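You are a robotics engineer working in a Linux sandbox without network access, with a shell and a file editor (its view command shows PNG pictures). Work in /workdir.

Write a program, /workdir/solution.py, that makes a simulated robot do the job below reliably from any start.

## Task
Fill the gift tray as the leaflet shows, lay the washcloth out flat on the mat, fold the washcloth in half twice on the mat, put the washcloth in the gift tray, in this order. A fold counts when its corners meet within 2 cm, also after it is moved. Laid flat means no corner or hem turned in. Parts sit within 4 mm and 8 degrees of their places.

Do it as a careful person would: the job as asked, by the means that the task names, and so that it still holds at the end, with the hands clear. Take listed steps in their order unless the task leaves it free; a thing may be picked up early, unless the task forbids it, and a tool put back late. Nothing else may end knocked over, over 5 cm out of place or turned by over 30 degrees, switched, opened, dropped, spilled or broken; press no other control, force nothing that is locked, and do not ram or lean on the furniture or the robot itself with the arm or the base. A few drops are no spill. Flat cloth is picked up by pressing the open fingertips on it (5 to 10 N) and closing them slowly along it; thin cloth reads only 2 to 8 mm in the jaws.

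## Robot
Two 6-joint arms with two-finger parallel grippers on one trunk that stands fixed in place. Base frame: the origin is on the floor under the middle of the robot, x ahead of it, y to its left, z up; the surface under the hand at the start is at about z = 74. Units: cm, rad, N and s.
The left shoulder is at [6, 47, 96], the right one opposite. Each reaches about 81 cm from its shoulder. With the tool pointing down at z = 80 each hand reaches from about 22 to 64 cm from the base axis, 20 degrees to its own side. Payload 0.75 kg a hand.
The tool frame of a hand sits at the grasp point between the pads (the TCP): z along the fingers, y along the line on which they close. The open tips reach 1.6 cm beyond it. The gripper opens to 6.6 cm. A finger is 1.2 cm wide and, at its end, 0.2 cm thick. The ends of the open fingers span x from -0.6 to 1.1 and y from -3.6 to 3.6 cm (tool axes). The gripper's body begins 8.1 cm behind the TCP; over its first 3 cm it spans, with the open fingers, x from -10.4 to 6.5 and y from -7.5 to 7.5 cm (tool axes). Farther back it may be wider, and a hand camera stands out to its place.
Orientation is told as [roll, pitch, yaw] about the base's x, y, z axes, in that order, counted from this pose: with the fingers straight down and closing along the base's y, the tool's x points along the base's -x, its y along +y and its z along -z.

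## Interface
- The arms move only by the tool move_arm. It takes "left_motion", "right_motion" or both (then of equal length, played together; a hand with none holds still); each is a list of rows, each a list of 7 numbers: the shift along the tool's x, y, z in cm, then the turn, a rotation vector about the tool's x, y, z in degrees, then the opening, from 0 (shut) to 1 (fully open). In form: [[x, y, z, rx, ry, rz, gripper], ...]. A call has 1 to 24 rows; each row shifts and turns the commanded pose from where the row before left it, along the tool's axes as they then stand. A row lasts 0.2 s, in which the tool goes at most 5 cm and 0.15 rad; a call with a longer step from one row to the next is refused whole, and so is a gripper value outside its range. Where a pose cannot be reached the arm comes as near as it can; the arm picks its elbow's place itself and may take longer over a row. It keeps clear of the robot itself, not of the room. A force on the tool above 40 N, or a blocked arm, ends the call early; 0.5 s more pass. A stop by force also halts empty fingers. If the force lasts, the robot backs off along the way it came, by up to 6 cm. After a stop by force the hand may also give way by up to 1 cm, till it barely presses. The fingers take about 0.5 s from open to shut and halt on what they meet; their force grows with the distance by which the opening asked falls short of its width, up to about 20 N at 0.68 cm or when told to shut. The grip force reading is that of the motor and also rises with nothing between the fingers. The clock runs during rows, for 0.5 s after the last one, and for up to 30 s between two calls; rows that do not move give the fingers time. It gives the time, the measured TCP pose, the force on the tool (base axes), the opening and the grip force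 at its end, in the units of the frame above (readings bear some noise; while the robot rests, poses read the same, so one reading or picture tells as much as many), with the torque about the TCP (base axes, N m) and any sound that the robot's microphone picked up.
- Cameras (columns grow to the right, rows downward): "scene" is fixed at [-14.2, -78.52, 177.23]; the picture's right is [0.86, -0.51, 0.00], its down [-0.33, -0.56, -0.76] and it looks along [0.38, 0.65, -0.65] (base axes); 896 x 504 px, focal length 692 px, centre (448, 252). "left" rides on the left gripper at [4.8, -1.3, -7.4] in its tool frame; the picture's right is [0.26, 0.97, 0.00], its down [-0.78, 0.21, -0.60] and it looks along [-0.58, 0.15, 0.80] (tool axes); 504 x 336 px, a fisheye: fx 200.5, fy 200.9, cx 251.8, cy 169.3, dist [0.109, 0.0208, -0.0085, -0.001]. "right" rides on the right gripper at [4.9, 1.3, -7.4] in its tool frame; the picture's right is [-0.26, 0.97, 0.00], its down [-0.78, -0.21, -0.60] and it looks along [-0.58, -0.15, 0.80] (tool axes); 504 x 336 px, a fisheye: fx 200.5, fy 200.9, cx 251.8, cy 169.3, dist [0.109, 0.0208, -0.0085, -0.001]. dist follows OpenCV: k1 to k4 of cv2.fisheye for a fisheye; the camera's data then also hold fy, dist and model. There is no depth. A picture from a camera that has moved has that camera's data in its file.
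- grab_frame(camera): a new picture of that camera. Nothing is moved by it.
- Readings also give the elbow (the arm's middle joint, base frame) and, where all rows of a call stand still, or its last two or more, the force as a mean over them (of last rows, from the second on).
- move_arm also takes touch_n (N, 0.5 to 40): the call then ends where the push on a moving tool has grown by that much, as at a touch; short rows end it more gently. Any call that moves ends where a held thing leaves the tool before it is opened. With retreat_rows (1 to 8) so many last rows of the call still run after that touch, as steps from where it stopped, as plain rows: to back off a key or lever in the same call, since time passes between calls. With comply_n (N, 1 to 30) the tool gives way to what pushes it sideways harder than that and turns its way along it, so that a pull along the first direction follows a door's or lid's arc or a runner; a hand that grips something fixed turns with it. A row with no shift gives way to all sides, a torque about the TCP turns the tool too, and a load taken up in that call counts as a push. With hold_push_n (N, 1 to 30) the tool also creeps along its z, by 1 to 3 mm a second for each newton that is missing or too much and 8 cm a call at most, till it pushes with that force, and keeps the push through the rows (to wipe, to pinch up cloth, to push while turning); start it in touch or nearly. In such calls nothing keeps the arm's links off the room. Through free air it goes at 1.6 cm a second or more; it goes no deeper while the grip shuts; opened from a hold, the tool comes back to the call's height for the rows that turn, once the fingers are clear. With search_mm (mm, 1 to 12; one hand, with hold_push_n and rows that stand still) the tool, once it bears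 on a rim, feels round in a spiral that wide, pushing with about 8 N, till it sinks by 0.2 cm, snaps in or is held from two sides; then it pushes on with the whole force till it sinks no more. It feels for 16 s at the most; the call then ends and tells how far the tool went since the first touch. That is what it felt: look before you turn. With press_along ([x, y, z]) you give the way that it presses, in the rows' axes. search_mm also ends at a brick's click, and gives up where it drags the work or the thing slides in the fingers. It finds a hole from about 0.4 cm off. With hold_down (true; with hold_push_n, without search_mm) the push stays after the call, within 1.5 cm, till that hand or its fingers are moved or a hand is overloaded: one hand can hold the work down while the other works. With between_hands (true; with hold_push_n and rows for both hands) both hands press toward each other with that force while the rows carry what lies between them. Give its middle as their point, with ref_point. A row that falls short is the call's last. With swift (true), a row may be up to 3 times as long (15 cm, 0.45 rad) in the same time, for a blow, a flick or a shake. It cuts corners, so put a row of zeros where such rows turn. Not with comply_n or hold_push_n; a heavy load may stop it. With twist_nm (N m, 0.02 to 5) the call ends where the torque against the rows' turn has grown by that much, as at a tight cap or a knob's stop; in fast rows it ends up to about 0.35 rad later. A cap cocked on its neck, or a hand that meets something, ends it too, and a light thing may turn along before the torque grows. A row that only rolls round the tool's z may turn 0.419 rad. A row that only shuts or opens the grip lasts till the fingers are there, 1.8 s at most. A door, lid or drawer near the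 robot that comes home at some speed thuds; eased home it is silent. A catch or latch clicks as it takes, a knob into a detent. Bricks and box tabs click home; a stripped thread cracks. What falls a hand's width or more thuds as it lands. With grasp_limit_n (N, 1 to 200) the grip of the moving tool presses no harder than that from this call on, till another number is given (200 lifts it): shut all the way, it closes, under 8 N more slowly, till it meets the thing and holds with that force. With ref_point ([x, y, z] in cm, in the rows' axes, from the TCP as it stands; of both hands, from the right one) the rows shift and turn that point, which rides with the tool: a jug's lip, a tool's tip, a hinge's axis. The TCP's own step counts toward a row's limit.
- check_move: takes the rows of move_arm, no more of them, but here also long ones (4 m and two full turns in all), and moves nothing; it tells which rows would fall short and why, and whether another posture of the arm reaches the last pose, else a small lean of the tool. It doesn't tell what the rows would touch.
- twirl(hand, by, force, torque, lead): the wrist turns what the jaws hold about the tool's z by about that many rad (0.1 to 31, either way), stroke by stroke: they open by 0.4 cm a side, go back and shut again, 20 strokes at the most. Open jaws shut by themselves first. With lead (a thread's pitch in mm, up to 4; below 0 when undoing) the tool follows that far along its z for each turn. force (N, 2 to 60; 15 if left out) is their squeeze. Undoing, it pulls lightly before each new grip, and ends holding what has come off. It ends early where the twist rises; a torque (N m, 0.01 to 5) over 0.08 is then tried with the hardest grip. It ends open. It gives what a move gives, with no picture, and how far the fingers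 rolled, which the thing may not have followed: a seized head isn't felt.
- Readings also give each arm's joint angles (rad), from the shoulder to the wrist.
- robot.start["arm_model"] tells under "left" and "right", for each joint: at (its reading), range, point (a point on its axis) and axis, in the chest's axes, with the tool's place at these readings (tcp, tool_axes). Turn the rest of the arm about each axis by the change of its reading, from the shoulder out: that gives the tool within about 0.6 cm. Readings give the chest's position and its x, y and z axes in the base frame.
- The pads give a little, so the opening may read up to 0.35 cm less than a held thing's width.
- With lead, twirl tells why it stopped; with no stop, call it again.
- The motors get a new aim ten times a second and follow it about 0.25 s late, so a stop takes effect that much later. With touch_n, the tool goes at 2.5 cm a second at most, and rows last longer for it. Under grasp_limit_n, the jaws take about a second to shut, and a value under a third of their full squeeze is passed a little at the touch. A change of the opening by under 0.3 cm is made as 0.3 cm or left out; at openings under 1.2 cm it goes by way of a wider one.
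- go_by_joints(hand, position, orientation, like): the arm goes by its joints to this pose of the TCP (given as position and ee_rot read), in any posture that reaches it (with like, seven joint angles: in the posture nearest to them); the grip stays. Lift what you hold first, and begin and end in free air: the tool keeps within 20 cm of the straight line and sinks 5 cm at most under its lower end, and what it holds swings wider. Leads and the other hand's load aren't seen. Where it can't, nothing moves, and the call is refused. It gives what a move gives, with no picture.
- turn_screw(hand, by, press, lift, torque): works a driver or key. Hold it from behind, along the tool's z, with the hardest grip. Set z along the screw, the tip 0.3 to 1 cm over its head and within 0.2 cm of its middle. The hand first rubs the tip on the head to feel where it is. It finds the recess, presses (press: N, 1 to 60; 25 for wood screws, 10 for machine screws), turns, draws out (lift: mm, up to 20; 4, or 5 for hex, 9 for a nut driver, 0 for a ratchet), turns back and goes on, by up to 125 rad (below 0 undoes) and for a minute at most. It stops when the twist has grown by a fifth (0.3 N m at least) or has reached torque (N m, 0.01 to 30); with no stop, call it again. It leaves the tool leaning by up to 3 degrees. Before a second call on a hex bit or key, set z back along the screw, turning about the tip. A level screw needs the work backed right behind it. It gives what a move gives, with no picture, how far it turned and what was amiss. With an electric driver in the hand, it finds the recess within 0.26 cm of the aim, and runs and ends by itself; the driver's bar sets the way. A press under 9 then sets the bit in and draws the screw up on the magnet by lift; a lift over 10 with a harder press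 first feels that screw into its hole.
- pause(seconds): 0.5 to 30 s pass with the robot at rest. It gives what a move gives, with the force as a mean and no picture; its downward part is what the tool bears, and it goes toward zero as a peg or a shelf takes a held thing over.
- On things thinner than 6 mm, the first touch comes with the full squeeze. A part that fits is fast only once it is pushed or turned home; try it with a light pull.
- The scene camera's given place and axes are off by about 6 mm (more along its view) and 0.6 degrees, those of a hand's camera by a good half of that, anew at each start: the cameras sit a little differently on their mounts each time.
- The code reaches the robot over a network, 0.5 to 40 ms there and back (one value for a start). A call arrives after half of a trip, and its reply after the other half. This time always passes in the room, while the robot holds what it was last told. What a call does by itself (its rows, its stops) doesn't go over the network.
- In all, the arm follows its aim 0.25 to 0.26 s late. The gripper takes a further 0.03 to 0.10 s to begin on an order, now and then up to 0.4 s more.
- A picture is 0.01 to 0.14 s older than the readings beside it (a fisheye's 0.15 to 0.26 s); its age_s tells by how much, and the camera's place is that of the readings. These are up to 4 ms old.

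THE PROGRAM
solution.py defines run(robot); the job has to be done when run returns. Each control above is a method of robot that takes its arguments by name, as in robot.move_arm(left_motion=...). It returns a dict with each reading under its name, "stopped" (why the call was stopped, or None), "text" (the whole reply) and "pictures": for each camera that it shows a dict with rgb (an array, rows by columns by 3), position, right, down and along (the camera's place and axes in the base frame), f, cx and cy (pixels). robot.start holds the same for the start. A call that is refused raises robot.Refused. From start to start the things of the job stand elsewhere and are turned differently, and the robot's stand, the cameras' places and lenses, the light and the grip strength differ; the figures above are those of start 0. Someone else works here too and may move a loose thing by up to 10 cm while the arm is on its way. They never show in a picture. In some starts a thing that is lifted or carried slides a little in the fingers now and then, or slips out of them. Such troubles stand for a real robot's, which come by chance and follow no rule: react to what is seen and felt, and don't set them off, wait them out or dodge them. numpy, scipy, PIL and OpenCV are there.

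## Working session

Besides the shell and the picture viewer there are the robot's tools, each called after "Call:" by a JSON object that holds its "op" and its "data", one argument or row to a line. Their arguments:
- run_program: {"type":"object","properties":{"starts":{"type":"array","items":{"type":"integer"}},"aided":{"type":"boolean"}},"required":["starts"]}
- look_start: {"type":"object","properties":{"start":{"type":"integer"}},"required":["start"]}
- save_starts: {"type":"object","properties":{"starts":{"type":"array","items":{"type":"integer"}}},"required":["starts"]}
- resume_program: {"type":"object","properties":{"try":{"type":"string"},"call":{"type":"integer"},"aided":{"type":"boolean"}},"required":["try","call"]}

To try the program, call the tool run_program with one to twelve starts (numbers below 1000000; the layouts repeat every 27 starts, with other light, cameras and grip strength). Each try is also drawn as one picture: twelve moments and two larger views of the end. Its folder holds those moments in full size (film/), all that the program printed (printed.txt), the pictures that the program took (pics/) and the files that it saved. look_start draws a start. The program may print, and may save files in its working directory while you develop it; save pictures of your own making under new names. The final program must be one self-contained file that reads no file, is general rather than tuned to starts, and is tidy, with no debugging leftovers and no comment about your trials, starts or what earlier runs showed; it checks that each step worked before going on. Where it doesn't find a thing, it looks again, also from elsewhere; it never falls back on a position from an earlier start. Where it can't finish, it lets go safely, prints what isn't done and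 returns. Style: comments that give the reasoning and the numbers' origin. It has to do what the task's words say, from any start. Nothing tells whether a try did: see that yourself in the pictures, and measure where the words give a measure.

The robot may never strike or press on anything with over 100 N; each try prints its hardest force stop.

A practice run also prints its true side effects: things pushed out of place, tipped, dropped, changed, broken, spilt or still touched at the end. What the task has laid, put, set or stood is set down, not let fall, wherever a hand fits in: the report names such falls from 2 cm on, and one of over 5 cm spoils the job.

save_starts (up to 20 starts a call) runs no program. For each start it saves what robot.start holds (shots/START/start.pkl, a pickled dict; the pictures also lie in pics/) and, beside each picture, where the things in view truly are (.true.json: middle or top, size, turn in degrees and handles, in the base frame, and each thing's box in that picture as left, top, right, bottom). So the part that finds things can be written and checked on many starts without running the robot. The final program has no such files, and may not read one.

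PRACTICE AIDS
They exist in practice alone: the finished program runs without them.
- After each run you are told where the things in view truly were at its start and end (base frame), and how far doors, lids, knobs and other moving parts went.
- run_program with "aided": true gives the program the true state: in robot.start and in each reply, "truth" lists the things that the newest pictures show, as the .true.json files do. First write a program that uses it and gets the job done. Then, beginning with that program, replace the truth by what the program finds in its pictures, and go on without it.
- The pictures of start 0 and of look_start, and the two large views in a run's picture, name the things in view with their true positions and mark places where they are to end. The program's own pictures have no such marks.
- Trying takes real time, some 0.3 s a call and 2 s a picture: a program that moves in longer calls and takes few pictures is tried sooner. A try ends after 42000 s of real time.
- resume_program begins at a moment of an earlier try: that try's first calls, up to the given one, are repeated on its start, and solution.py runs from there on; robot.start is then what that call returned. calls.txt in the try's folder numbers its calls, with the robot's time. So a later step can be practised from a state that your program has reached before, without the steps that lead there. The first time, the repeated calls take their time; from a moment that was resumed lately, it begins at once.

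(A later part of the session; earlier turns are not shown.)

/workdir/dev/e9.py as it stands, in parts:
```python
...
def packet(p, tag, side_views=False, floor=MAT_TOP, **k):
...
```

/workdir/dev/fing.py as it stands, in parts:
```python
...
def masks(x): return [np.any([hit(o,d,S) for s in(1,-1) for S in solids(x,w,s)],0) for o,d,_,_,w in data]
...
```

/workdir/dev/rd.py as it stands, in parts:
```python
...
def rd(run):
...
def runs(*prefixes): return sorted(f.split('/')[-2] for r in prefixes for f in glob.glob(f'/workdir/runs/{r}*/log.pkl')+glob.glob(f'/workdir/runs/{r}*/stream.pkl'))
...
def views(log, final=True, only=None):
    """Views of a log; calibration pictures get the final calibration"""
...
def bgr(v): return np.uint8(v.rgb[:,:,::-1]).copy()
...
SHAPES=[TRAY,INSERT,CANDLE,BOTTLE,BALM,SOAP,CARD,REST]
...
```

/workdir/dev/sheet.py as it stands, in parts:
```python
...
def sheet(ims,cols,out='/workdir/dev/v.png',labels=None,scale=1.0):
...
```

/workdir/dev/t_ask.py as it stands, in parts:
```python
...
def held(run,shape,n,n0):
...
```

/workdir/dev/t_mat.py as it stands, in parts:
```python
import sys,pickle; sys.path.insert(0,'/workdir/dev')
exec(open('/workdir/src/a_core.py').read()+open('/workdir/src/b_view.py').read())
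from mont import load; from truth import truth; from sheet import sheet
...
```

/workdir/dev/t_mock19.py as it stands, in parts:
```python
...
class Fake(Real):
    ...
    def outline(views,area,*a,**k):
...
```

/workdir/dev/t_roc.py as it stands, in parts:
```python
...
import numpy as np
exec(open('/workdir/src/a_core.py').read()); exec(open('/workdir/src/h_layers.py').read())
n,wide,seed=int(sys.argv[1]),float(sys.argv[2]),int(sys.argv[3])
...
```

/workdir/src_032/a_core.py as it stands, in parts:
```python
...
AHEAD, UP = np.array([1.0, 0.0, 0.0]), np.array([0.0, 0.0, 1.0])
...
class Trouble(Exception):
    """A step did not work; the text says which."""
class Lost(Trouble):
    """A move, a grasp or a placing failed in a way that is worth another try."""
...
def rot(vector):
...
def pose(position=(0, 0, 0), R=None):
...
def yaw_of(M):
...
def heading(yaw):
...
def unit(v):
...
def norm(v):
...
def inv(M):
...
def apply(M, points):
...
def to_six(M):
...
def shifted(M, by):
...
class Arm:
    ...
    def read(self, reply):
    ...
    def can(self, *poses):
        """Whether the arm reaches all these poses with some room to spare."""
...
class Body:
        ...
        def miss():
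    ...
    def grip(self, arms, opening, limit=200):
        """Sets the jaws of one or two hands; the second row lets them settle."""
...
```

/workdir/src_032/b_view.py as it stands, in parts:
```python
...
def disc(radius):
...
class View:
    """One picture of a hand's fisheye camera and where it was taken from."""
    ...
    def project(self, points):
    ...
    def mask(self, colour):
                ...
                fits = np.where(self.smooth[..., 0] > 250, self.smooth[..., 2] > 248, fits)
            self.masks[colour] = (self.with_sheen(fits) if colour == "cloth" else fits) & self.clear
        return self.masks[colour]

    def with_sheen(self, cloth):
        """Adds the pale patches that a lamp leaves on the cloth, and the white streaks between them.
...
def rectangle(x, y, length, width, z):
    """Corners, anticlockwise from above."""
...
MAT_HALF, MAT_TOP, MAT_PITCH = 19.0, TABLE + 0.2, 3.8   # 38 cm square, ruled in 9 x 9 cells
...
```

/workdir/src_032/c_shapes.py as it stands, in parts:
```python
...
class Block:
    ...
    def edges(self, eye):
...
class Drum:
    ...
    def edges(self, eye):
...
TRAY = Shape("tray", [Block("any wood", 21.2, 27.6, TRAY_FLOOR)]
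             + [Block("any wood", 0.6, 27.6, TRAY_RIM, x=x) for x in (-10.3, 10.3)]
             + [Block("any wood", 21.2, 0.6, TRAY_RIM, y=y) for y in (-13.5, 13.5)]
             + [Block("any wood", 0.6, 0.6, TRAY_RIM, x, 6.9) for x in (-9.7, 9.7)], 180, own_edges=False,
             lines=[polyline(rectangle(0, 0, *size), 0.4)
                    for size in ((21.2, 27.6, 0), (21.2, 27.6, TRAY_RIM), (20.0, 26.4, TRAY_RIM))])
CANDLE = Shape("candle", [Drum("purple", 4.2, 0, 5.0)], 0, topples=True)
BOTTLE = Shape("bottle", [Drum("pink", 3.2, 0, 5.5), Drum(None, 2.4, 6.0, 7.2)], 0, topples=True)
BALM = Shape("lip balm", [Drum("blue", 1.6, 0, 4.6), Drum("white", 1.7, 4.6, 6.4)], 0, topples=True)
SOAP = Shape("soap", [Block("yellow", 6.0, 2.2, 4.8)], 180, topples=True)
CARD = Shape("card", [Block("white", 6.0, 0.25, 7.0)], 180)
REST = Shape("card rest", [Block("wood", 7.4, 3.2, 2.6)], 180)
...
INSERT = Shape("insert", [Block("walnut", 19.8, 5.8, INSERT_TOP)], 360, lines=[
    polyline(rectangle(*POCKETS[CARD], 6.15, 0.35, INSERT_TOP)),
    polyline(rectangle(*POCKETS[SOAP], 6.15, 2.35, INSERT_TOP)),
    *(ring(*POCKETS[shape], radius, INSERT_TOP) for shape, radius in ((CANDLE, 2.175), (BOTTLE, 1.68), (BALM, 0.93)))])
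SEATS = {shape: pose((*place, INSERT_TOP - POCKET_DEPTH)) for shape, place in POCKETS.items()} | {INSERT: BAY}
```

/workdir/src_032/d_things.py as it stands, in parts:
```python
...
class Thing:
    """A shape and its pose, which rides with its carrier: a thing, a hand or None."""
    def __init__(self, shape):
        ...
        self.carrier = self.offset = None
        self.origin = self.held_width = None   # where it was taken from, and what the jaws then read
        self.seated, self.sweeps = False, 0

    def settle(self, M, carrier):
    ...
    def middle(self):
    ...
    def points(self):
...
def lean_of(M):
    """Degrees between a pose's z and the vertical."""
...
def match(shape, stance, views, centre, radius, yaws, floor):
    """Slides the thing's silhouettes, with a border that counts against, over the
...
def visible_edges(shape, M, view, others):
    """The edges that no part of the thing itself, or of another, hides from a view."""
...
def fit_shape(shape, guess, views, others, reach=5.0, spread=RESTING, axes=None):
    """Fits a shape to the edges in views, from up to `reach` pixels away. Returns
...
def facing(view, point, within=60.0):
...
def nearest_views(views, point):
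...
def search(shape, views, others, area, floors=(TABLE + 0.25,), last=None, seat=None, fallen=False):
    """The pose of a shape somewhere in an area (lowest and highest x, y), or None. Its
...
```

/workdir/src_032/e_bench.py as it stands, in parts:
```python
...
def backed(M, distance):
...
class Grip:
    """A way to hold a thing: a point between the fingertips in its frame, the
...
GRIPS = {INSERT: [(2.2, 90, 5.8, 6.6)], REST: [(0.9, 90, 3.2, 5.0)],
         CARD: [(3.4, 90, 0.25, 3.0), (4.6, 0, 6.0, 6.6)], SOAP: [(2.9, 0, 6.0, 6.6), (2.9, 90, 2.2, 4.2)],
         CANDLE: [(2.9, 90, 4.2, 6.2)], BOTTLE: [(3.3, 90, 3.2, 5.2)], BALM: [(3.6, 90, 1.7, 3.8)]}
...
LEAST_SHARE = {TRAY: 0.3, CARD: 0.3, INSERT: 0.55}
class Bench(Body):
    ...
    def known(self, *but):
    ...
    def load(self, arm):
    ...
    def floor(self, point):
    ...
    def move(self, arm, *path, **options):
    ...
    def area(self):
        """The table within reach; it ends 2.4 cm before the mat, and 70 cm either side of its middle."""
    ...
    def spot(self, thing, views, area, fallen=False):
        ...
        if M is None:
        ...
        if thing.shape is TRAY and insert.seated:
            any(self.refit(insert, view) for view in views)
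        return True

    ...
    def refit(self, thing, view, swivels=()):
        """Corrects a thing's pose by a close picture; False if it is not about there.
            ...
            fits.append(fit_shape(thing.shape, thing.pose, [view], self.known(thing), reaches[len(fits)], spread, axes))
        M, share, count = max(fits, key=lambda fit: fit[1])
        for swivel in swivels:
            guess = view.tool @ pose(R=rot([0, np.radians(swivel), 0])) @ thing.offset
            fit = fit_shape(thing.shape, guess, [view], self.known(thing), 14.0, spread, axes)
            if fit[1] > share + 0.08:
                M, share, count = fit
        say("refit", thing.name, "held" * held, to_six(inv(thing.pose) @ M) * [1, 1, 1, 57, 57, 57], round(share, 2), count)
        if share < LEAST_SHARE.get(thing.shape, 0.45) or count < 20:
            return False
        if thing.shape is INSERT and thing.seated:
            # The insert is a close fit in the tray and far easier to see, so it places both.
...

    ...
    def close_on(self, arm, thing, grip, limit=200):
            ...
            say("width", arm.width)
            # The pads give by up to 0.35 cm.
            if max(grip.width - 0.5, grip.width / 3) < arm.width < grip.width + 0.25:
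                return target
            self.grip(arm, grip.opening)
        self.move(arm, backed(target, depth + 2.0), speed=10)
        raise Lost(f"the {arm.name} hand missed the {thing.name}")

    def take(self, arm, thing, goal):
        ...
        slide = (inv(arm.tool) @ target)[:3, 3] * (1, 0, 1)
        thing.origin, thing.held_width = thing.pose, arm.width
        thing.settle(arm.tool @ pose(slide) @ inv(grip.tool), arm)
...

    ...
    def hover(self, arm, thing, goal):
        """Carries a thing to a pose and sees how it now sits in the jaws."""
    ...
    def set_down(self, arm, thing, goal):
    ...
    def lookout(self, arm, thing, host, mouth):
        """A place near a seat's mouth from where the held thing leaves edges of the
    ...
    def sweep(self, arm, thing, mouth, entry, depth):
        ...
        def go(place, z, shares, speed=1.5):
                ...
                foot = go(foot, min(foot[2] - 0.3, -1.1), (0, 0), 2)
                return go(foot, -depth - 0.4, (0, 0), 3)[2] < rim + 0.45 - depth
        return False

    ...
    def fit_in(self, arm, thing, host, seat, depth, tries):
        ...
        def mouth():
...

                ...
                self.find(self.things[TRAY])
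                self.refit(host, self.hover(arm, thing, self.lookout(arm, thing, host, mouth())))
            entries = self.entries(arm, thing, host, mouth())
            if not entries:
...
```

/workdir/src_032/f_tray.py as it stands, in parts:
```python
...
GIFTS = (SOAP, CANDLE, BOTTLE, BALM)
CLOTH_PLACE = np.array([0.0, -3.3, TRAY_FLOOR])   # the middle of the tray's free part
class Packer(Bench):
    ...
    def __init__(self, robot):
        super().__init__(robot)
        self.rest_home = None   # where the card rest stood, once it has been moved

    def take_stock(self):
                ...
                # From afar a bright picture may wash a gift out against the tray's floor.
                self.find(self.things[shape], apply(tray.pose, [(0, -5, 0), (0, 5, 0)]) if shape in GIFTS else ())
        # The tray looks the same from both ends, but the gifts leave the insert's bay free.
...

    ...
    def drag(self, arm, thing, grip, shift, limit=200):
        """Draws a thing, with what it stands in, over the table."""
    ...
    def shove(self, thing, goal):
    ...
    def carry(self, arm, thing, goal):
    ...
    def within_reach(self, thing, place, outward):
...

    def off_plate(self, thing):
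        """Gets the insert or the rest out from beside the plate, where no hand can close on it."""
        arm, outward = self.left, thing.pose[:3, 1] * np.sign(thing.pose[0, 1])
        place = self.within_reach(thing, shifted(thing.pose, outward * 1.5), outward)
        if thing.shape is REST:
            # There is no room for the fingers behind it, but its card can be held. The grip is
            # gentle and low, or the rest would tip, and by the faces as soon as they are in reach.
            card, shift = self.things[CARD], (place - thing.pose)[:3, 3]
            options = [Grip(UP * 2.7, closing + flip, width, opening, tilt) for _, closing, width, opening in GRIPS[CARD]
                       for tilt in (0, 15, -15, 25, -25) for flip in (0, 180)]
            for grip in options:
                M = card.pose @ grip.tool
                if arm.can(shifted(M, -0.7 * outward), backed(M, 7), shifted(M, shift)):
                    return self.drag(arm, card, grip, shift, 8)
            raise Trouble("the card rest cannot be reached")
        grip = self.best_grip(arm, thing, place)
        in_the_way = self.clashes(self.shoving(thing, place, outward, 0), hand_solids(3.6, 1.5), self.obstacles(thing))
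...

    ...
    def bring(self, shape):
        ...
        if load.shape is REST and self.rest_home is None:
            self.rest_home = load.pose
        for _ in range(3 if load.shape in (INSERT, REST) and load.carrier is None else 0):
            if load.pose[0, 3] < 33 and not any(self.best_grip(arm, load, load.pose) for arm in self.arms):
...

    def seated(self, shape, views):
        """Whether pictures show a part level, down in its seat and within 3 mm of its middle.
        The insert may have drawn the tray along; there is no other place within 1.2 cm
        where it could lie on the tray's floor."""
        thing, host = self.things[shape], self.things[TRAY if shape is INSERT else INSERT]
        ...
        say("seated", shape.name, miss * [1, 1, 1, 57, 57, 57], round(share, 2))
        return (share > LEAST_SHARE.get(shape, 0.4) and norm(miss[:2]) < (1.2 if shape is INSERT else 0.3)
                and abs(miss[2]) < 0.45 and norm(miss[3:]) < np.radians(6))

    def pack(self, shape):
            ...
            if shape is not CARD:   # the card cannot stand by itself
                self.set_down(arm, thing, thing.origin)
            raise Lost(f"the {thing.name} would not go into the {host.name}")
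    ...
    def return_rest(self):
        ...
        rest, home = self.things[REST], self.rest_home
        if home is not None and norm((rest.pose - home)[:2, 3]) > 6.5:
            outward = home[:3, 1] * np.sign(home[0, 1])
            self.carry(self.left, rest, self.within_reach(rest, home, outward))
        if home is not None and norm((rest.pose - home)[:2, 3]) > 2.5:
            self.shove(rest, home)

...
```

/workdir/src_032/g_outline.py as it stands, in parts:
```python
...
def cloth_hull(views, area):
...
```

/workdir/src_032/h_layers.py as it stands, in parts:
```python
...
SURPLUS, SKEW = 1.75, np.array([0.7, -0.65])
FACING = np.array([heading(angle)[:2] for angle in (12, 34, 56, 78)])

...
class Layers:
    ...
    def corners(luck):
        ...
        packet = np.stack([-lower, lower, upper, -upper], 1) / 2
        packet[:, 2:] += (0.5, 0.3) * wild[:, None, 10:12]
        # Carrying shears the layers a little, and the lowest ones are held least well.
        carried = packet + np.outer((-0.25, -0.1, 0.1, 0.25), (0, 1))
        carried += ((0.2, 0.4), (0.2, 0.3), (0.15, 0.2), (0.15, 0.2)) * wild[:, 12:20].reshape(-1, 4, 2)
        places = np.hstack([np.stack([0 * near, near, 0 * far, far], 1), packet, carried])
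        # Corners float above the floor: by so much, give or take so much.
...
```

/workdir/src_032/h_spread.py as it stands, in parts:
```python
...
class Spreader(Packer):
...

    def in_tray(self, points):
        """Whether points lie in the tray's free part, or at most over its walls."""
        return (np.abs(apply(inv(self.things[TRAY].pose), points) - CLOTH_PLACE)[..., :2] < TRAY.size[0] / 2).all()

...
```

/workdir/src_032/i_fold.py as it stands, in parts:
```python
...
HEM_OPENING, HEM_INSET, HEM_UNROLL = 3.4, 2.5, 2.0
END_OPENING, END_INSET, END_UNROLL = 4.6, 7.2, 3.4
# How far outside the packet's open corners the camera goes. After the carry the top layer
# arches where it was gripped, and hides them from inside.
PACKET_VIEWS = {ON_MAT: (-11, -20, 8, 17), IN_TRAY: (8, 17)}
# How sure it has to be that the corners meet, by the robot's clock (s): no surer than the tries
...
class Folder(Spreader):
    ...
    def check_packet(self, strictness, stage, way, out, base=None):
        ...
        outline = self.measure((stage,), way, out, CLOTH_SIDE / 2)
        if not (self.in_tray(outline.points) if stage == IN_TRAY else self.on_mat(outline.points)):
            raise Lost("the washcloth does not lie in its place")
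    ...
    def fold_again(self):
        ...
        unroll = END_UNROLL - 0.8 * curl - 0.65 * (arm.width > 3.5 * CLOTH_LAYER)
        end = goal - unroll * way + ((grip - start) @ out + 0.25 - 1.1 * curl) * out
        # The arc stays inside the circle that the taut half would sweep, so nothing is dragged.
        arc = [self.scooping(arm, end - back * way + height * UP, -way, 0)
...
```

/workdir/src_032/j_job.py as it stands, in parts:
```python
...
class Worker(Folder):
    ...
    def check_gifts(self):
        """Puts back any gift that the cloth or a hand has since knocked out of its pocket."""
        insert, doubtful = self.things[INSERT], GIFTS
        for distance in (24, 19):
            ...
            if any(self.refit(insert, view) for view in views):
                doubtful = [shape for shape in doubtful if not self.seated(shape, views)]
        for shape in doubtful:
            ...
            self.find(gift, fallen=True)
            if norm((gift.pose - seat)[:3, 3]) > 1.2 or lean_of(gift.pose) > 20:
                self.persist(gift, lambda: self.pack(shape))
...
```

```bash
cd /workdir; python3 - <<'EOF'
import re
def sub(f,a,b):
    s=open(f).read(); assert s.count(a)==1,(f,a,s.count(a)); open(f,'w').write(s.replace(a,b))
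sub('src/b_view.py','''            self.masks[colour] = (self.with_sheen(fits) if colour == "cloth" else fits) & self.clear
        return self.masks[colour]
''','''            if colour == "pink":
                fits = self.with_glare(fits)
            self.masks[colour] = (self.with_sheen(fits) if colour == "cloth" else fits) & self.clear
        return self.masks[colour]

    def with_glare(self, pink):
        """A lamp washes the bath salts out to white but for a bright rim. Inside that
        red and blue have clipped, and green stays a little lower till it clips too."""
        red, green, blue = self.smooth.transpose(2, 0, 1)
        glare = (red > 248) & (blue > 230)
        tinted = glare & (blue > green + 2) & (cv2.dilate(np.uint8(pink & (red > 245)), disc(14)) > 0)
        return pink | glare & (cv2.morphologyEx(np.uint8(tinted), cv2.MORPH_CLOSE, disc(6)) > 0)
''')
sub('src/f_tray.py','''apply(tray.pose, [(0, -5, 0), (0, 5, 0)]) if shape in GIFTS else ())''','''apply(tray.pose, rectangle(0, 0, 10, 14, 0)) if shape in GIFTS else ())''')
EOF
cat > dev/t_c4.py <<'EOF'
exec(open('/workdir/dev/rd.py').read())
new=View.with_glare
for run in runs(*sys.argv[1:]):
    log=rd(run); cal=[k for n,k,r in log if n=='note' and k['tag']=='cal']
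    if not cal: continue
    cal=cal[0]; V=views(log,only=range(0,cal['n']+13)); x,y=cal['mat'][:2,3]; area=(x-MAT_HALF-1.4,max(-72,y-66)),(68,min(60,y+66)); out=[]
    extra=sum((new(v,p)&~p).sum() for v in V for p in [(setattr(View,'with_glare',lambda s,p:p),v.masks.clear(),v.mask('pink'))[-1]])
    if extra<30: print(run,'same'); continue
    for f in (lambda s,p:p,new):
        View.with_glare=f
        for v in V: v.masks.clear()
        M=search(BOTTLE,V,[],area); out.append(None if M is None else (M[:3,3].round(2),round(match(BOTTLE,pose(R=M[:3,:3]),nearest_views(V,M[:3,3]),M[:3,3],0.3,[0],M[2,3])[0],2)))
    print(run,extra,*out,flush=True)
EOF
python3 dev/t_c4.py 032 031 029 028
```

```text
028_start382 same
028_start385 189 (array([ 39.62, -42.92,  74.51]), np.float32(0.25)) (array([ 39.62, -42.92,  74.51]), np.float32(0.31))
028_start387 same
028_start390 same
028_start393 same
028_start395 same
028_start396 683 (array([ 40.11, -48.8 ,  74.36]), np.float32(0.29)) (array([ 40.1 , -48.8 ,  74.36]), np.float32(0.42))
028_start398 127 (array([ 47.1 , -49.13,  74.45]), np.float32(0.44)) (array([ 47.1 , -49.13,  74.45]), np.float32(0.45))
028_start404 452 (array([ 46.47, -50.29,  74.33]), np.float32(0.36)) (array([ 46.47, -50.29,  74.33]), np.float32(0.36))
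029_start409 same
029_start412 71 (array([ 39.56, -42.83,  74.52]), np.float32(0.4)) (array([ 39.56, -42.83,  74.52]), np.float32(0.41))
029_start414 same
029_start417 302 (array([ 57.79, -38.78,  74.44]), np.float32(0.25)) (array([ 57.79, -38.78,  74.44]), np.float32(0.29))
029_start420 same
029_start422 same
029_start423 603 None (array([ 40.05, -48.77,  74.38]), np.float32(0.23))
029_start425 same
029_start431 same
031_start460 same
031_start461 40 (array([ 38.58, -42.65,  74.35]), np.float32(0.46)) (array([ 38.58, -42.65,  74.35]), np.float32(0.47))
031_start464 same
031_start467 same
031_start469 same
031_start483 same
032_start489 132 (array([ 43.31, -27.41,  74.55]), np.float32(0.37)) (array([ 43.31, -27.41,  74.55]), np.float32(0.42))
032_start492 236 (array([ 31.83, -35.71,  74.49]), np.float32(0.37)) (array([ 31.83, -35.71,  74.49]), np.float32(0.42))
032_start497 716 (array([ 30.22, -35.78,  74.48]), np.float32(0.22)) (array([ 30.22, -35.79,  74.48]), np.float32(0.29))
032_start500 520 (array([ 36.47, -26.85,  74.52]), np.float32(0.23)) (array([ 36.47, -26.85,  74.52]), np.float32(0.31))
032_start505 30 (array([ 41.45, -45.71,  74.49]), np.float32(0.41)) (array([ 41.45, -45.71,  74.49]), np.float32(0.41))
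032_start507 1157 None (array([ 40.32, -51.9 ,  74.34]), np.float32(0.42))
032_start509 same
032_start510 same
032_start511 same
```

```bash
cd /workdir; cat > dev/t_c5.py <<'EOF'
exec(open('/workdir/dev/rd.py').read())
for run in runs(*sys.argv[1:]):
    log=rd(run); cal=[k for n,k,r in log if n=='note' and k['tag']=='cal']
    if not cal: continue
    cal=cal[0]; V=views(log,only=range(0,cal['n']+13)); V=V[-6:]+V[:-6]; x,y=cal['mat'][:2,3]; area=(x-MAT_HALF-1.4,max(-72,y-66)),(68,min(60,y+66)); out=[]; known=[]
    for sh in (TRAY,INSERT,SOAP,CANDLE,BOTTLE,BALM,REST):
        a=area if sh is not REST else ((area[0][0],known[0].points[:,1].max()+2),area[1])
        M=search(sh,V,known,a)
        if M is None: out.append(sh.name+' NONE'); continue
        near=nearest_views(V,M[:3,3]); ag=match(sh,pose(R=M[:3,:3]),near,M[:3,3],0.3,[0],M[2,3])[0]; s=fit_shape(sh,M,near,known,2.0)[1]
        t=Thing(sh); t.settle(M,None); known.append(t)
        if ag+s<1.0: out.append(f"{sh.name} {ag:.2f}+{s:.2f}")
    H=cloth_hull(V,area)
    d={t.name:cdist(t.points[::3,:2],H[:,:2]).min().round(1) for t in known if t.shape in(REST,INSERT)}
    print(run,int(run.split('start')[1])%27,out,d,flush=True)
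EOF
(timeout 900 python3 dev/t_c5.py 032 031 029 028 > /tmp/c5.txt 2>&1 &) ; python3 - <<'EOF'
exec(open('/workdir/dev/rd.py').read())
import collections,re
W=collections.defaultdict(list)
for run in runs('028','029','030','031','032'):
    says=[k['text'] for n,k,r in rd(run) if n=='note' and k['tag']=='say']
    for a,b in zip(says,says[1:]):
        if a.startswith('take ') and b.startswith('width'): W[a[5:].split(' [')[0]].append(float(b.split()[1]))
for k,v in W.items(): v=np.sort(v); print(k,len(v),v[:5],np.median(v),v[-8:])
log=rd('032_start505'); T=[k for n,k,r in log if n=='note' and k['tag']=='view' and 'card rest' in k['things']][0]['things']; R=T['card rest']; print(R[:3,3],yaw_of(R))
cal=[k for n,k,r in log if n=='note' and k['tag']=='cal'][0]; V=views(log,only=range(0,cal['n']+13)); H=apply(inv(R),cloth_hull(V,((20,-60),(68,60))))
for y in range(8,-9,-1): print('%3d'%y,''.join('R' if abs(x)<3.7 and abs(y)<1.6 else str(int(H[m,2].max())) if (m:=(np.abs(H[:,:2]-(x,y))<0.6).all(1)).any() else '.' for x in range(-12,13)))
EOF
```

```text
tray 31 [0.55 0.55 0.55 0.55 0.56] 0.57 [0.57 0.57 0.57 0.57 0.57 0.57 0.57 0.58]
insert 95 [5.72 5.72 5.73 5.73 5.73] 5.74 [5.75 5.75 5.75 5.75 5.76 5.76 5.76 5.76]
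card rest 54 [2.48 3.07 3.07 3.08 3.08] 3.11 [3.13 3.13 3.14 3.14 3.14 3.14 3.15 3.43]
card 30 [0. 0. 0. 0. 0.] 0.19 [0.19 0.19 0.2  0.2  0.2  0.2  0.2  5.94]
soap 26 [0.   0.   5.88 5.89 5.89] 5.91 [5.92 5.92 5.92 5.92 5.92 5.92 5.92 5.93]
candle 24 [4.03 4.05 4.06 4.06 4.06] 4.07 [4.08 4.08 4.08 4.08 4.09 4.09 4.09 4.09]
bottle 21 [2.94 2.94 2.94 2.95 2.96] 2.97 [2.98 2.98 2.99 3.   3.   3.   3.01 3.01]
lip balm 25 [0.   0.   0.   0.   1.51] 1.52 [1.55 1.55 1.55 1.57 1.57 1.57 1.57 1.58]
[39.15 15.81 73.96] -101.43982123553668
  8 ......1133444444444444443
  7 ......2333555555554455444
  6 ......2233355555555555555
  5 ........23335555555555555
  4 .........2335555555555555
  3 .........2223555555555555
  2 .............355555555555
  1 .........RRRRRRR.55555555
  0 .........RRRRRRR.33552.5.
 -1 .........RRRRRRR..235....
 -2 .........................
 -3 .........................
 -4 .........................
 -5 .........................
 -6 .........................
 -7 .........................
 -8 .........................
```

```bash
cd /workdir; python3 - <<'EOF'
def sub(f,a,b):
    s=open(f).read(); assert s.count(a)==1,(f,a,s.count(a)); open(f,'w').write(s.replace(a,b))
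# in-tray tolerance
sub('src/h_spread.py','''    def in_tray(self, points):
        """Whether points lie in the tray's free part, or at most over its walls."""
        return (np.abs(apply(inv(self.things[TRAY].pose), points) - CLOTH_PLACE)[..., :2] < TRAY.size[0] / 2).all()''',
'''    def in_tray(self, points, margin=0.0):
        """Whether points lie in the tray's free part, or at most over its walls."""
        return (np.abs(apply(inv(self.things[TRAY].pose), points) - CLOTH_PLACE)[..., :2] < TRAY.size[0] / 2 + margin).all()''')
sub('src/i_fold.py','''        if not (self.in_tray(outline.points) if stage == IN_TRAY else self.on_mat(outline.points)):''',
'''        # The cloth tints the wall beside it, which lets the outline run on by about 1 cm.
        if not (self.in_tray(outline.points, 1.6) if stage == IN_TRAY else self.on_mat(outline.points)):''')
# second fold lands short
sub('src/i_fold.py','''END_OPENING, END_INSET, END_UNROLL = 4.6, 7.2, 3.4
''','''END_OPENING, END_INSET, END_UNROLL = 4.6, 7.2, 3.4
# Carrying the packet pushes its upper half out by (0.3, 0.5) cm, so it is laid a little short.
END_SHORT = np.array([0.3, 0.3])
''')
sub('src/i_fold.py','''        end = goal - unroll * way + ((grip - start) @ out + 0.25 - 1.1 * curl) * out
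''','''        end = goal - unroll * way + ((grip - start) @ out + 0.25 - 1.1 * curl) * out - END_SHORT @ (way, out)
''')
sub('src/h_layers.py','''        packet[:, 2:] += (0.5, 0.3) * wild[:, None, 10:12]
        # Carrying shears the layers a little, and the lowest ones are held least well.
        carried = packet + np.outer((-0.25, -0.1, 0.1, 0.25), (0, 1))
        carried += ((0.2, 0.4), (0.2, 0.3), (0.15, 0.2), (0.15, 0.2)) * wild[:, 12:20].reshape(-1, 4, 2)
''','''        packet[:, 2:] += (0.5, 0.3) * wild[:, None, 10:12] - END_SHORT
        # Carrying shears the layers a little, and the outermost ones are held least well.
        carried = packet + ((-0.35, -0.4), (0, -0.2), (0.1, 0.1), (0, 0.3))
        carried += ((0.3, 0.35), (0.2, 0.3), (0.15, 0.2), (0.25, 0.2)) * wild[:, 12:20].reshape(-1, 4, 2)
''')
s=open('src/i_fold.py').read()
blk='''# Carrying the packet pushes its upper half out by (0.3, 0.5) cm, so it is laid a little short.
END_SHORT = np.array([0.3, 0.3])
'''
open('src/i_fold.py','w').write(s.replace(blk,''))
sub('src/h_layers.py','FACING = np.array(','''# Carrying the packet pushes its upper half out by 0.3 and 0.6 cm, so the second fold lays it a little short.
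END_SHORT = np.array([0.3, 0.3])
FACING = np.array(''')
# grips that have caught cloth
sub('src/e_bench.py','''            # The pads give by up to 0.35 cm.
            if max(grip.width - 0.5, grip.width / 3) < arm.width < grip.width + 0.25:''','''            # The pads give by 0.05 to 0.35 cm. A reading beyond the width means that cloth is caught too.
            if max(grip.width - 0.5, grip.width / 3) < arm.width < grip.width + 0.1:''')
sub('src/e_bench.py','''        self.move(arm, backed(target, depth + 2.0), speed=10)
        raise Lost(f"the {arm.name} hand missed''','''        self.move(arm, backed(target, depth + 2.0), speed=10)
        thing.missed = True
        raise Lost(f"the {arm.name} hand missed''')
sub('src/d_things.py','''        self.origin = self.held_width = None   # where it was taken from, and what the jaws then read
        self.seated, self.sweeps = False, 0''','''        self.origin = self.held_width = None   # itself as it stood when it was taken, and what the jaws then read
        self.seated, self.missed, self.sweeps = False, False, 0''')
sub('src/e_bench.py','thing.origin, thing.held_width = thing.pose, arm.width','thing.origin, thing.held_width = copy.copy(thing), arm.width')
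sub('src/f_tray.py','self.set_down(arm, thing, thing.origin)','self.set_down(arm, thing, thing.origin.pose)')
sub('src/j_job.py','self.set_down(arm, thing, thing.origin)','self.set_down(arm, thing, thing.origin.pose)')
EOF
grep -n "origin" src/*.py | grep -v "def entry\|its origin\|the origin\|@ origin"; sleep 100; cat /tmp/c5.txt
```

```text
src/d_things.py:13:        self.origin = self.held_width = None   # itself as it stood when it was taken, and what the jaws then read
src/e_bench.py:394:        thing.origin, thing.held_width = copy.copy(thing), arm.width
src/f_tray.py:287:                self.set_down(arm, thing, thing.origin.pose)
src/j_job.py:184:                        self.set_down(arm, thing, thing.origin.pose)
028_start382 4 [] {'insert': np.float64(10.5), 'card rest': np.float64(0.7)}
028_start385 7 [] {'insert': np.float64(15.5), 'card rest': np.float64(3.9)}
028_start387 9 [] {'insert': np.float64(16.4), 'card rest': np.float64(11.7)}
028_start390 12 [] {'insert': np.float64(10.1), 'card rest': np.float64(1.2)}
028_start393 15 [] {'insert': np.float64(18.2), 'card rest': np.float64(10.1)}
028_start395 17 [] {'insert': np.float64(19.4), 'card rest': np.float64(11.0)}
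028_start396 18 [] {'insert': np.float64(19.0), 'card rest': np.float64(8.9)}
028_start398 20 [] {'insert': np.float64(9.9), 'card rest': np.float64(1.4)}
028_start404 26 [] {'insert': np.float64(14.4), 'card rest': np.float64(0.9)}
029_start409 4 [] {'insert': np.float64(10.5), 'card rest': np.float64(0.7)}
029_start412 7 [] {'insert': np.float64(15.5), 'card rest': np.float64(3.9)}
029_start414 9 [] {'insert': np.float64(16.4), 'card rest': np.float64(11.8)}
029_start417 12 [] {'insert': np.float64(10.1), 'card rest': np.float64(1.2)}
```

```bash
cd /workdir; python3 - <<'EOF'
exec(open('/workdir/dev/rd.py').read())
log=rd('032_start500')
for n,k,r in log:
    if n=='note' and k['tag']=='view' and 289<k['n']<400:
        T=k['things']['tray']; print(k['n'],k['arm'],T[:3,3],round(yaw_of(T),1),'eye dist',norm(k['camera'][:3,3]-k['things']['insert'][:3,3]).round())
V=views(log,only=(300,313,316,319,323)); notes={k['n']:k for n,k,r in log if n=='note' and k['tag']=='view'}; ims=[]
for v in V:
    im=bgr(v); M=notes[v.n]['things']['insert']
    for p in v.project(apply(M,INSERT.edges(None)[:,:3])): cv2.circle(im,(int(p[0]),int(p[1])),0,(0,255,0))
    ims.append(im)
sheet(ims,3,labels=[v.n for v in V],scale=1.2)
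EOF
```

```text
290 right [ 39.58 -39.47  73.91] -3.3 eye dist 22.0
293 right [ 39.45 -39.3   73.95] -3.7 eye dist 19.0
300 right [ 39.45 -39.3   73.95] -3.7 eye dist 21.0
310 right [ 39.41 -39.3   73.94] -3.9 eye dist 17.0
313 right [ 39.41 -39.3   73.94] -3.9 eye dist 18.0
316 left [ 39.41 -39.3   73.94] -3.9 eye dist 48.0
319 left [ 39.41 -39.3   73.94] -3.9 eye dist 46.0
323 right [ 39.8  -39.33  74.02] -6.0 eye dist 18.0
334 right [ 39.8  -39.33  74.02] -6.0 eye dist 16.0
337 right [ 39.8  -39.33  74.02] -6.0 eye dist 16.0
340 left [ 39.8  -39.33  74.02] -6.0 eye dist 48.0
343 left [ 39.8  -39.33  74.02] -6.0 eye dist 46.0
347 right [ 41.14 -38.38  73.94] -1.4 eye dist 16.0
361 right [ 42.93 -37.96  73.94] -1.4 eye dist 16.0
364 right [ 42.93 -37.96  73.94] -1.4 eye dist 19.0
367 right [ 42.93 -37.96  73.94] -1.4 eye dist 29.0
370 right [ 42.93 -37.96  73.94] -1.4 eye dist 26.0
373 right [ 42.93 -37.96  73.94] -1.4 eye dist 36.0
376 right [ 42.93 -37.96  73.94] -1.4 eye dist 32.0
379 right [ 41.36 -38.29  73.96] 1.8 eye dist 34.0
382 right [ 41.36 -38.29  73.96] 1.8 eye dist 31.0
385 right [ 41.36 -38.29  73.96] 1.8 eye dist 21.0
388 right [ 41.36 -38.29  73.96] 1.8 eye dist 36.0
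391 right [ 41.36 -38.29  73.96] 1.8 eye dist 32.0
394 right [ 41.39 -38.42  73.99] 2.2 eye dist 35.0
397 right [ 41.39 -38.42  73.99] 2.2 eye dist 31.0
```

View /workdir/dev/v.png

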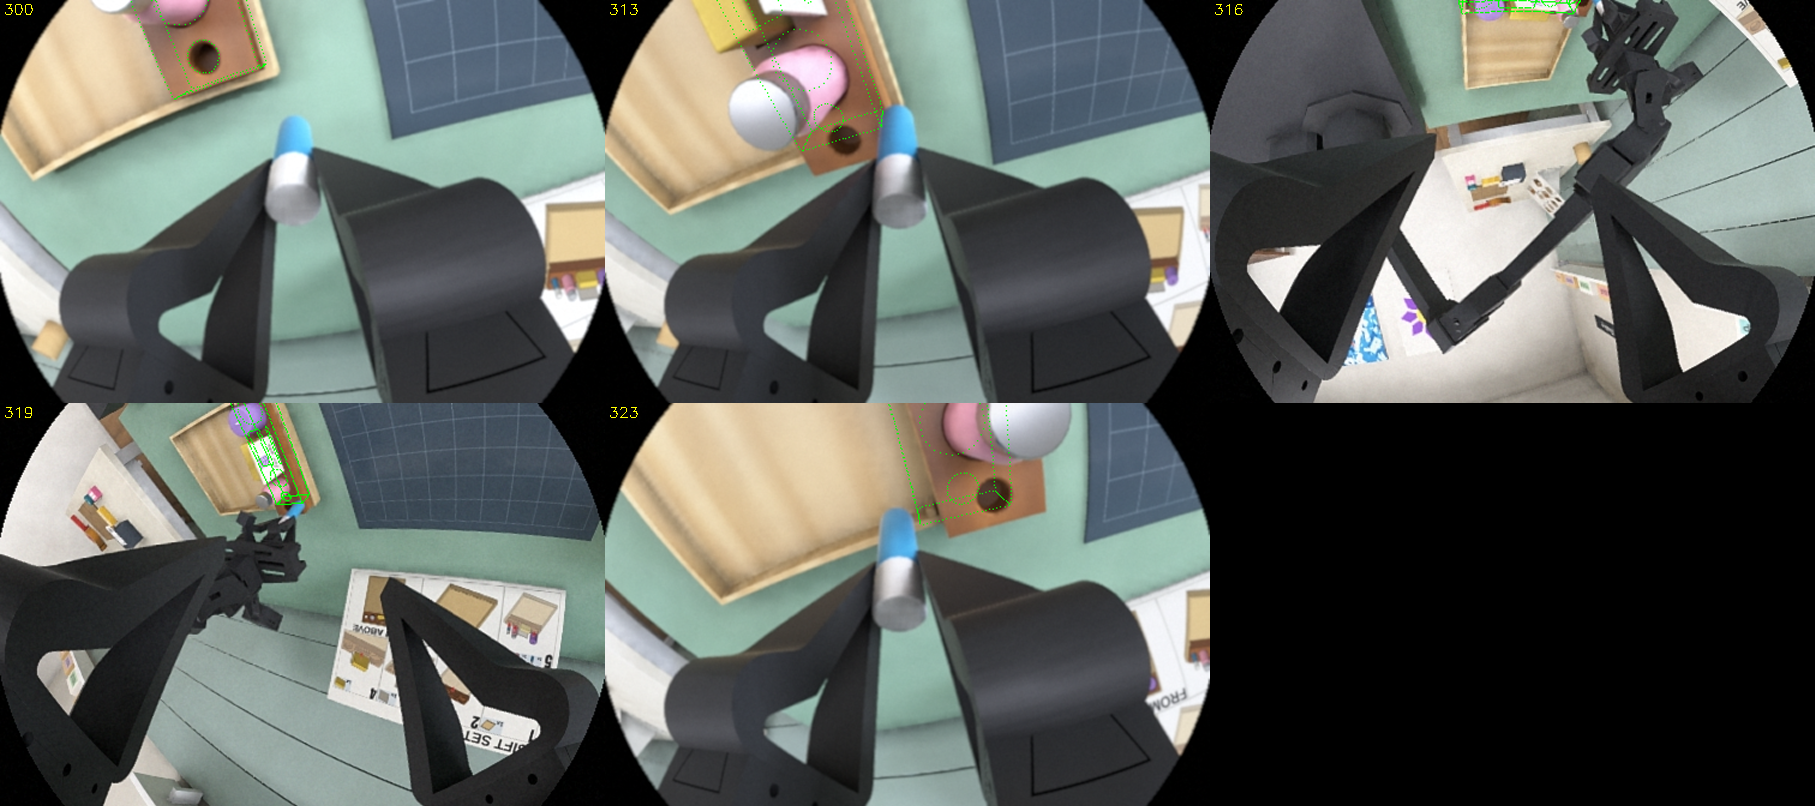

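```bash
cd /workdir; python3 - <<'EOF'
def sub(f,a,b):
    s=open(f).read(); assert s.count(a)==1,(f,a,s.count(a)); open(f,'w').write(s.replace(a,b))
sub('src/e_bench.py','''        M, share, count = max(fits, key=lambda fit: fit[1])
        for swivel in swivels:
            guess = view.tool @ pose(R=rot([0, np.radians(swivel), 0])) @ thing.offset
            fit = fit_shape(thing.shape, guess, [view], self.known(thing), 14.0, spread, axes)
            if fit[1] > share + 0.08:
                M, share, count = fit
''','''        M, share, count = max(fits, key=lambda fit: fit[1])
        guesses = [view.tool @ pose(R=rot([0, np.radians(swivel), 0])) @ thing.offset for swivel in swivels]
        if thing.shape is INSERT and thing.seated and share < LEAST_SHARE[INSERT]:
            # A gift that caught in its pocket may have drawn the tray along.
            guesses = [shifted(thing.pose, 1.3 * heading(angle)) for angle in range(0, 360, 45)]
        for guess in guesses:
            fit = fit_shape(thing.shape, guess, [view], self.known(thing), 14.0, spread, axes)
            if fit[1] > share + 0.08 and fit[2] >= 20:
                M, share, count = fit
''')
sub('src/e_bench.py','''            any(self.refit(insert, view) for view in views)
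        return True''','''            any(self.refit(insert, view) for view in views if facing(view, insert.middle, 40))
        return True''')
sub('src/e_bench.py','''                self.refit(host, self.hover(arm, thing, self.lookout(arm, thing, host, mouth())))
''','''                if not self.refit(host, self.hover(arm, thing, self.lookout(arm, thing, host, mouth()))):
                    break
''')
sub('src/e_bench.py','''                return go(foot, -depth - 0.4, (0, 0), 3)[2] < rim + 0.45 - depth
''','''                # A drum that is half-way in slides home once it is let go.
                return go(foot, -depth - 0.4, (0, 0), 3)[2] < rim - depth + (0.45 if thing.shape.period else 0.8)
''')
# the rest and the cloth
sub('src/f_tray.py','''    def off_plate(self, thing):
        """Gets the insert or the rest out from beside the plate, where no hand can close on it."""
        arm, outward = self.left, thing.pose[:3, 1] * np.sign(thing.pose[0, 1])
        place = self.within_reach(thing, shifted(thing.pose, outward * 1.5), outward)
        if thing.shape is REST:
            # There is no room for the fingers behind it, but its card can be held. The grip is
            # gentle and low, or the rest would tip, and by the faces as soon as they are in reach.
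            card, shift = self.things[CARD], (place - thing.pose)[:3, 3]
            options = [Grip(UP * 2.7, closing + flip, width, opening, tilt) for _, closing, width, opening in GRIPS[CARD]
                       for tilt in (0, 15, -15, 25, -25) for flip in (0, 180)]
            for grip in options:
                M = card.pose @ grip.tool
                if arm.can(shifted(M, -0.7 * outward), backed(M, 7), shifted(M, shift)):
                    return self.drag(arm, card, grip, shift, 8)
            raise Trouble("the card rest cannot be reached")
''','''    def draw_rest(self, place):
        """Moves the rest by its card, where there is no room for the fingers beside it. The grip
        is gentle and low, or the rest would tip, and by the faces as soon as they are in reach."""
        arm, card, shift = self.left, self.things[CARD], (place - self.things[REST].pose)[:3, 3]
        options = [Grip(UP * 2.7, closing + flip, width, opening, tilt) for _, closing, width, opening in GRIPS[CARD]
                   for tilt in (0, 15, -15, 25, -25) for flip in (0, 180)]
        for grip in options:
            M = card.pose @ grip.tool
            if arm.can(shifted(M, -0.7 * unit(shift)), backed(M, 7), shifted(M, shift)):
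                return self.drag(arm, card, grip, shift, 8)
        raise Trouble("the card rest cannot be reached")

    def off_cloth(self, place, distance):
        """A place of the rest or, if the heap of cloth leans on it there, one so much farther from that."""
        def gap(M):
            return cdist(apply(M, REST.points)[:, :2], self.cloth_points[:, :2]).min(initial=99)

        return place if gap(place) > 1 else max((place @ pose((0, side * distance, 0)) for side in (1, -1)), key=gap)

    def off_plate(self, thing):
        """Gets the insert or the rest out from beside the plate, where no hand can close on it."""
        arm, outward = self.left, thing.pose[:3, 1] * np.sign(thing.pose[0, 1])
        place = self.within_reach(thing, shifted(thing.pose, outward * 1.5), outward)
        if thing.shape is REST:
            return self.draw_rest(place)
''')
sub('src/f_tray.py','''            self.rest_home = load.pose
        for _ in range(3''','''            self.rest_home = self.off_cloth(load.pose, 2.5)
        if load.shape is REST and load.carrier is None and load.missed and self.off_cloth(load.pose, 3.5) is not load.pose:
            self.draw_rest(self.off_cloth(load.pose, 3.5))
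            load.missed = False
        for _ in range(3''')
sub('src/f_tray.py','''        if home is not None and norm((rest.pose - home)[:2, 3]) > 6.5:
            outward = home[:3, 1] * np.sign(home[0, 1])
            self.carry(self.left, rest, self.within_reach(rest, home, outward))
        if home is not None and norm((rest.pose - home)[:2, 3]) > 2.5:
            self.shove(rest, home)''','''        if home is None:
            return
        place = self.within_reach(rest, home, home[:3, 1] * np.sign(home[0, 1]))
        if norm((rest.pose - home)[:2, 3]) > norm((place - home)[:2, 3]) + 1.5 or rest.carrier is self.left:
            self.carry(self.left, rest, place)
        if norm((rest.pose - home)[:2, 3]) > 2.5:
            self.shove(rest, home)''')
sub('src/f_tray.py','self.rest_home = None   # where the card rest stood, once it has been moved','self.rest_home = None   # where the card rest is to go back to, once it has been moved')
# conservative last check
sub('src/f_tray.py','''    def seated(self, shape, views):
        """Whether pictures show a part level, down in its seat and within 3 mm of its middle.
        The insert may have drawn the tray along; there is no other place within 1.2 cm
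        where it could lie on the tray's floor."""''','''    def seated(self, shape, views, slack=0.0):
        """Whether pictures show a part level, down in its seat and within 3 mm of its middle,
        with some slack for their error. The insert may have drawn the tray along; there is
        no other place within 1.2 cm where it could lie on the tray's floor."""''')
sub('src/f_tray.py','''norm(miss[:2]) < (1.2 if shape is INSERT else 0.3)
                and abs(miss[2]) < 0.45 and''','''norm(miss[:2]) < (1.2 if shape is INSERT else 0.3) + slack
                and abs(miss[2]) < 0.45 + slack and''')
sub('src/j_job.py','''        """Puts back any gift that the cloth or a hand has since knocked out of its pocket."""''','''        """Puts back any gift that the cloth or a hand has since knocked out of its pocket.
        With so much of it hidden, the insert is seen to 0.7 cm only."""''')
sub('src/j_job.py','if not self.seated(shape, views)]','if not self.seated(shape, views, 0.7)]')
sub('src/j_job.py','if norm((gift.pose - seat)[:3, 3]) > 1.2 or lean_of(gift.pose) > 20:','if norm((gift.pose - seat)[:2, 3]) > 2.5 or lean_of(gift.pose) > 30:')
EOF
cat > dev/t_c6.py <<'EOF'
exec(open('/workdir/dev/rd.py').read())
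def say(*a): print(*a)
log=rd('032_start500'); notes={k['n']:k for n,k,r in log if n=='note' and k['tag']=='view'}
for v in views(log,only=(313,323,337,347,361,364)):
    class B(Worker):
        def __init__(s):
            T=notes[v.n]['things']; s.things={sh:Thing(sh) for sh in SHAPES}
            for sh in (TRAY,INSERT,CANDLE,BOTTLE,BALM,SOAP,CARD,REST): s.things[sh].settle(T[sh.name],s.things[TRAY] if sh is INSERT else s.things[INSERT] if sh in(CANDLE,BOTTLE,SOAP,CARD) else None)
            s.things[INSERT].seated=True
    b=B(); t=time.time(); ok=b.refit(b.things[INSERT],v); T=b.things[TRAY].pose; print(v.n,ok,apply(b.things[INSERT].pose,SEATS[BALM][:3,3]),round(yaw_of(T),1),round(time.time()-t,1))
EOF
python3 dev/t_c6.py; cat /tmp/c5.txt | tail -20 | sed 's/np.float64//g'
```

```text
refit insert  [ 0.84  1.25 -0.11  0.08  0.11  2.23] 0.37 59
313 False [ 48.33 -29.68  75.84] -3.9 0.5
refit insert  [ 1.14  0.76  0.02  0.08 -0.02  4.61] 0.4 64
323 False [ 49.08 -30.05  75.92] -6.0 0.4
refit insert  [ 0.36 -0.51  0.03 -0.04  0.05  6.72] 0.15 17
337 False [ 49.08 -30.05  75.92] -6.0 0.4
refit insert  [-0.25  1.31  0.07 -0.2  -0.14  3.83] 0.37 45
347 False [ 49.64 -28.39  75.84] -1.4 0.2
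refit insert  [ 0.08 -0.19  0.02 -0.   -0.05  1.66] 0.39 29
361 False [ 51.43 -27.96  75.84] -1.4 0.4
refit insert  [-2.11 -0.48 -0.02 -0.01 -0.01  2.75] 0.52 31
364 False [ 51.43 -27.96  75.84] -1.4 0.4
028_start382 4 [] {'insert': (10.5), 'card rest': (0.7)}
028_start385 7 [] {'insert': (15.5), 'card rest': (3.9)}
028_start387 9 [] {'insert': (16.4), 'card rest': (11.7)}
028_start390 12 [] {'insert': (10.1), 'card rest': (1.2)}
028_start393 15 [] {'insert': (18.2), 'card rest': (10.1)}
028_start395 17 [] {'insert': (19.4), 'card rest': (11.0)}
028_start396 18 [] {'insert': (19.0), 'card rest': (8.9)}
028_start398 20 [] {'insert': (9.9), 'card rest': (1.4)}
028_start404 26 [] {'insert': (14.4), 'card rest': (0.9)}
029_start409 4 [] {'insert': (10.5), 'card rest': (0.7)}
029_start412 7 [] {'insert': (15.5), 'card rest': (3.9)}
029_start414 9 [] {'insert': (16.4), 'card rest': (11.8)}
029_start417 12 [] {'insert': (10.1), 'card rest': (1.2)}
029_start420 15 [] {'insert': (18.2), 'card rest': (9.7)}
029_start422 17 [] {'insert': (18.8), 'card rest': (10.9)}
029_start423 18 ['bottle 0.23+0.74'] {'insert': (19.0), 'card rest': (8.9)}
029_start425 20 [] {'insert': (9.8), 'card rest': (1.5)}
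029_start431 26 [] {'insert': (14.3), 'card rest': (1.0)}
031_start460 1 [] {'insert': (12.3), 'card rest': (2.6)}
```

```bash
cd /workdir; cat > dev/t_c6.py <<'EOF'
exec(open('/workdir/dev/rd.py').read())
log=rd('032_start500'); notes={k['n']:k for n,k,r in log if n=='note' and k['tag']=='view'}; ims=[]
for v in views(log,only=(313,323,337,347,361,364)):
    class B(Worker):
        def __init__(s):
            T=notes[v.n]['things']; s.things={sh:Thing(sh) for sh in SHAPES}
            for sh in (TRAY,INSERT,CANDLE,BOTTLE,BALM,SOAP,CARD,REST): s.things[sh].settle(T[sh.name],s.things[TRAY] if sh is INSERT else s.things[INSERT] if sh in(CANDLE,BOTTLE,SOAP,CARD) else None)
            s.things[INSERT].seated=True
    b=B(); t=time.time(); I=b.things[INSERT]; start=I.pose; R=[]
    for a in range(0,360,45):
        M=shifted(start,1.3*heading(a))
        for reach in (14.,6.):
            I.settle(M,I.carrier); M,share,c=fit_shape(INSERT,M,[v],b.known(I),reach)
        R.append((round(share,2),c,a,M))
    R.sort(key=lambda r:-r[0]); print(v.n,[(r[0],int(r[1]),to_six(inv(start)@r[3])[[0,1,5]].round(2).tolist()) for r in R[:3]],round(time.time()-t,1))
    im=bgr(v); M=R[0][3]; I.settle(M,I.carrier)
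    for p in v.project(apply(M,visible_edges(INSERT,M,v,b.known(I))[:,:3])): cv2.circle(im,(int(p[0]),int(p[1])),0,(0,255,0))
    ims.append(im)
sheet(ims,3,scale=1.2)
EOF
python3 dev/t_c6.py
```

```text
313 [(np.float64(0.45), 58, [-0.24, 1.22, 0.04]), (np.float64(0.43), 61, [-0.93, 1.19, 0.04]), (np.float64(0.42), 59, [0.97, 1.26, 0.04])] 0.5
323 [(np.float64(0.51), 61, [1.13, 0.77, 0.08]), (np.float64(0.35), 51, [0.15, 0.64, 0.08]), (np.float64(0.3), 36, [-0.6, 0.68, 0.07])] 0.3
337 [(np.float64(0.2), 16, [0.49, 1.09, -0.06]), (np.float64(0.19), 18, [1.06, -0.61, 0.07]), (np.float64(0.16), 19, [-0.98, 0.64, 0.03])] 0.3
347 [(np.float64(0.56), 62, [1.26, 0.53, 0.06]), (np.float64(0.55), 62, [1.55, 0.49, 0.06]), (np.float64(0.35), 39, [-0.14, 1.28, 0.07])] 0.3
361 [(np.float64(0.69), 48, [-2.29, -0.48, 0.06]), (np.float64(0.32), 26, [-1.08, 0.17, 0.05]), (np.float64(0.3), 25, [1.07, -0.25, 0.05])] 0.3
364 [(np.float64(0.67), 64, [-2.16, -0.58, 0.06]), (np.float64(0.28), 22, [-0.76, -1.13, 0.04]), (np.float64(0.28), 23, [0.21, -1.09, 0.04])] 0.3
```

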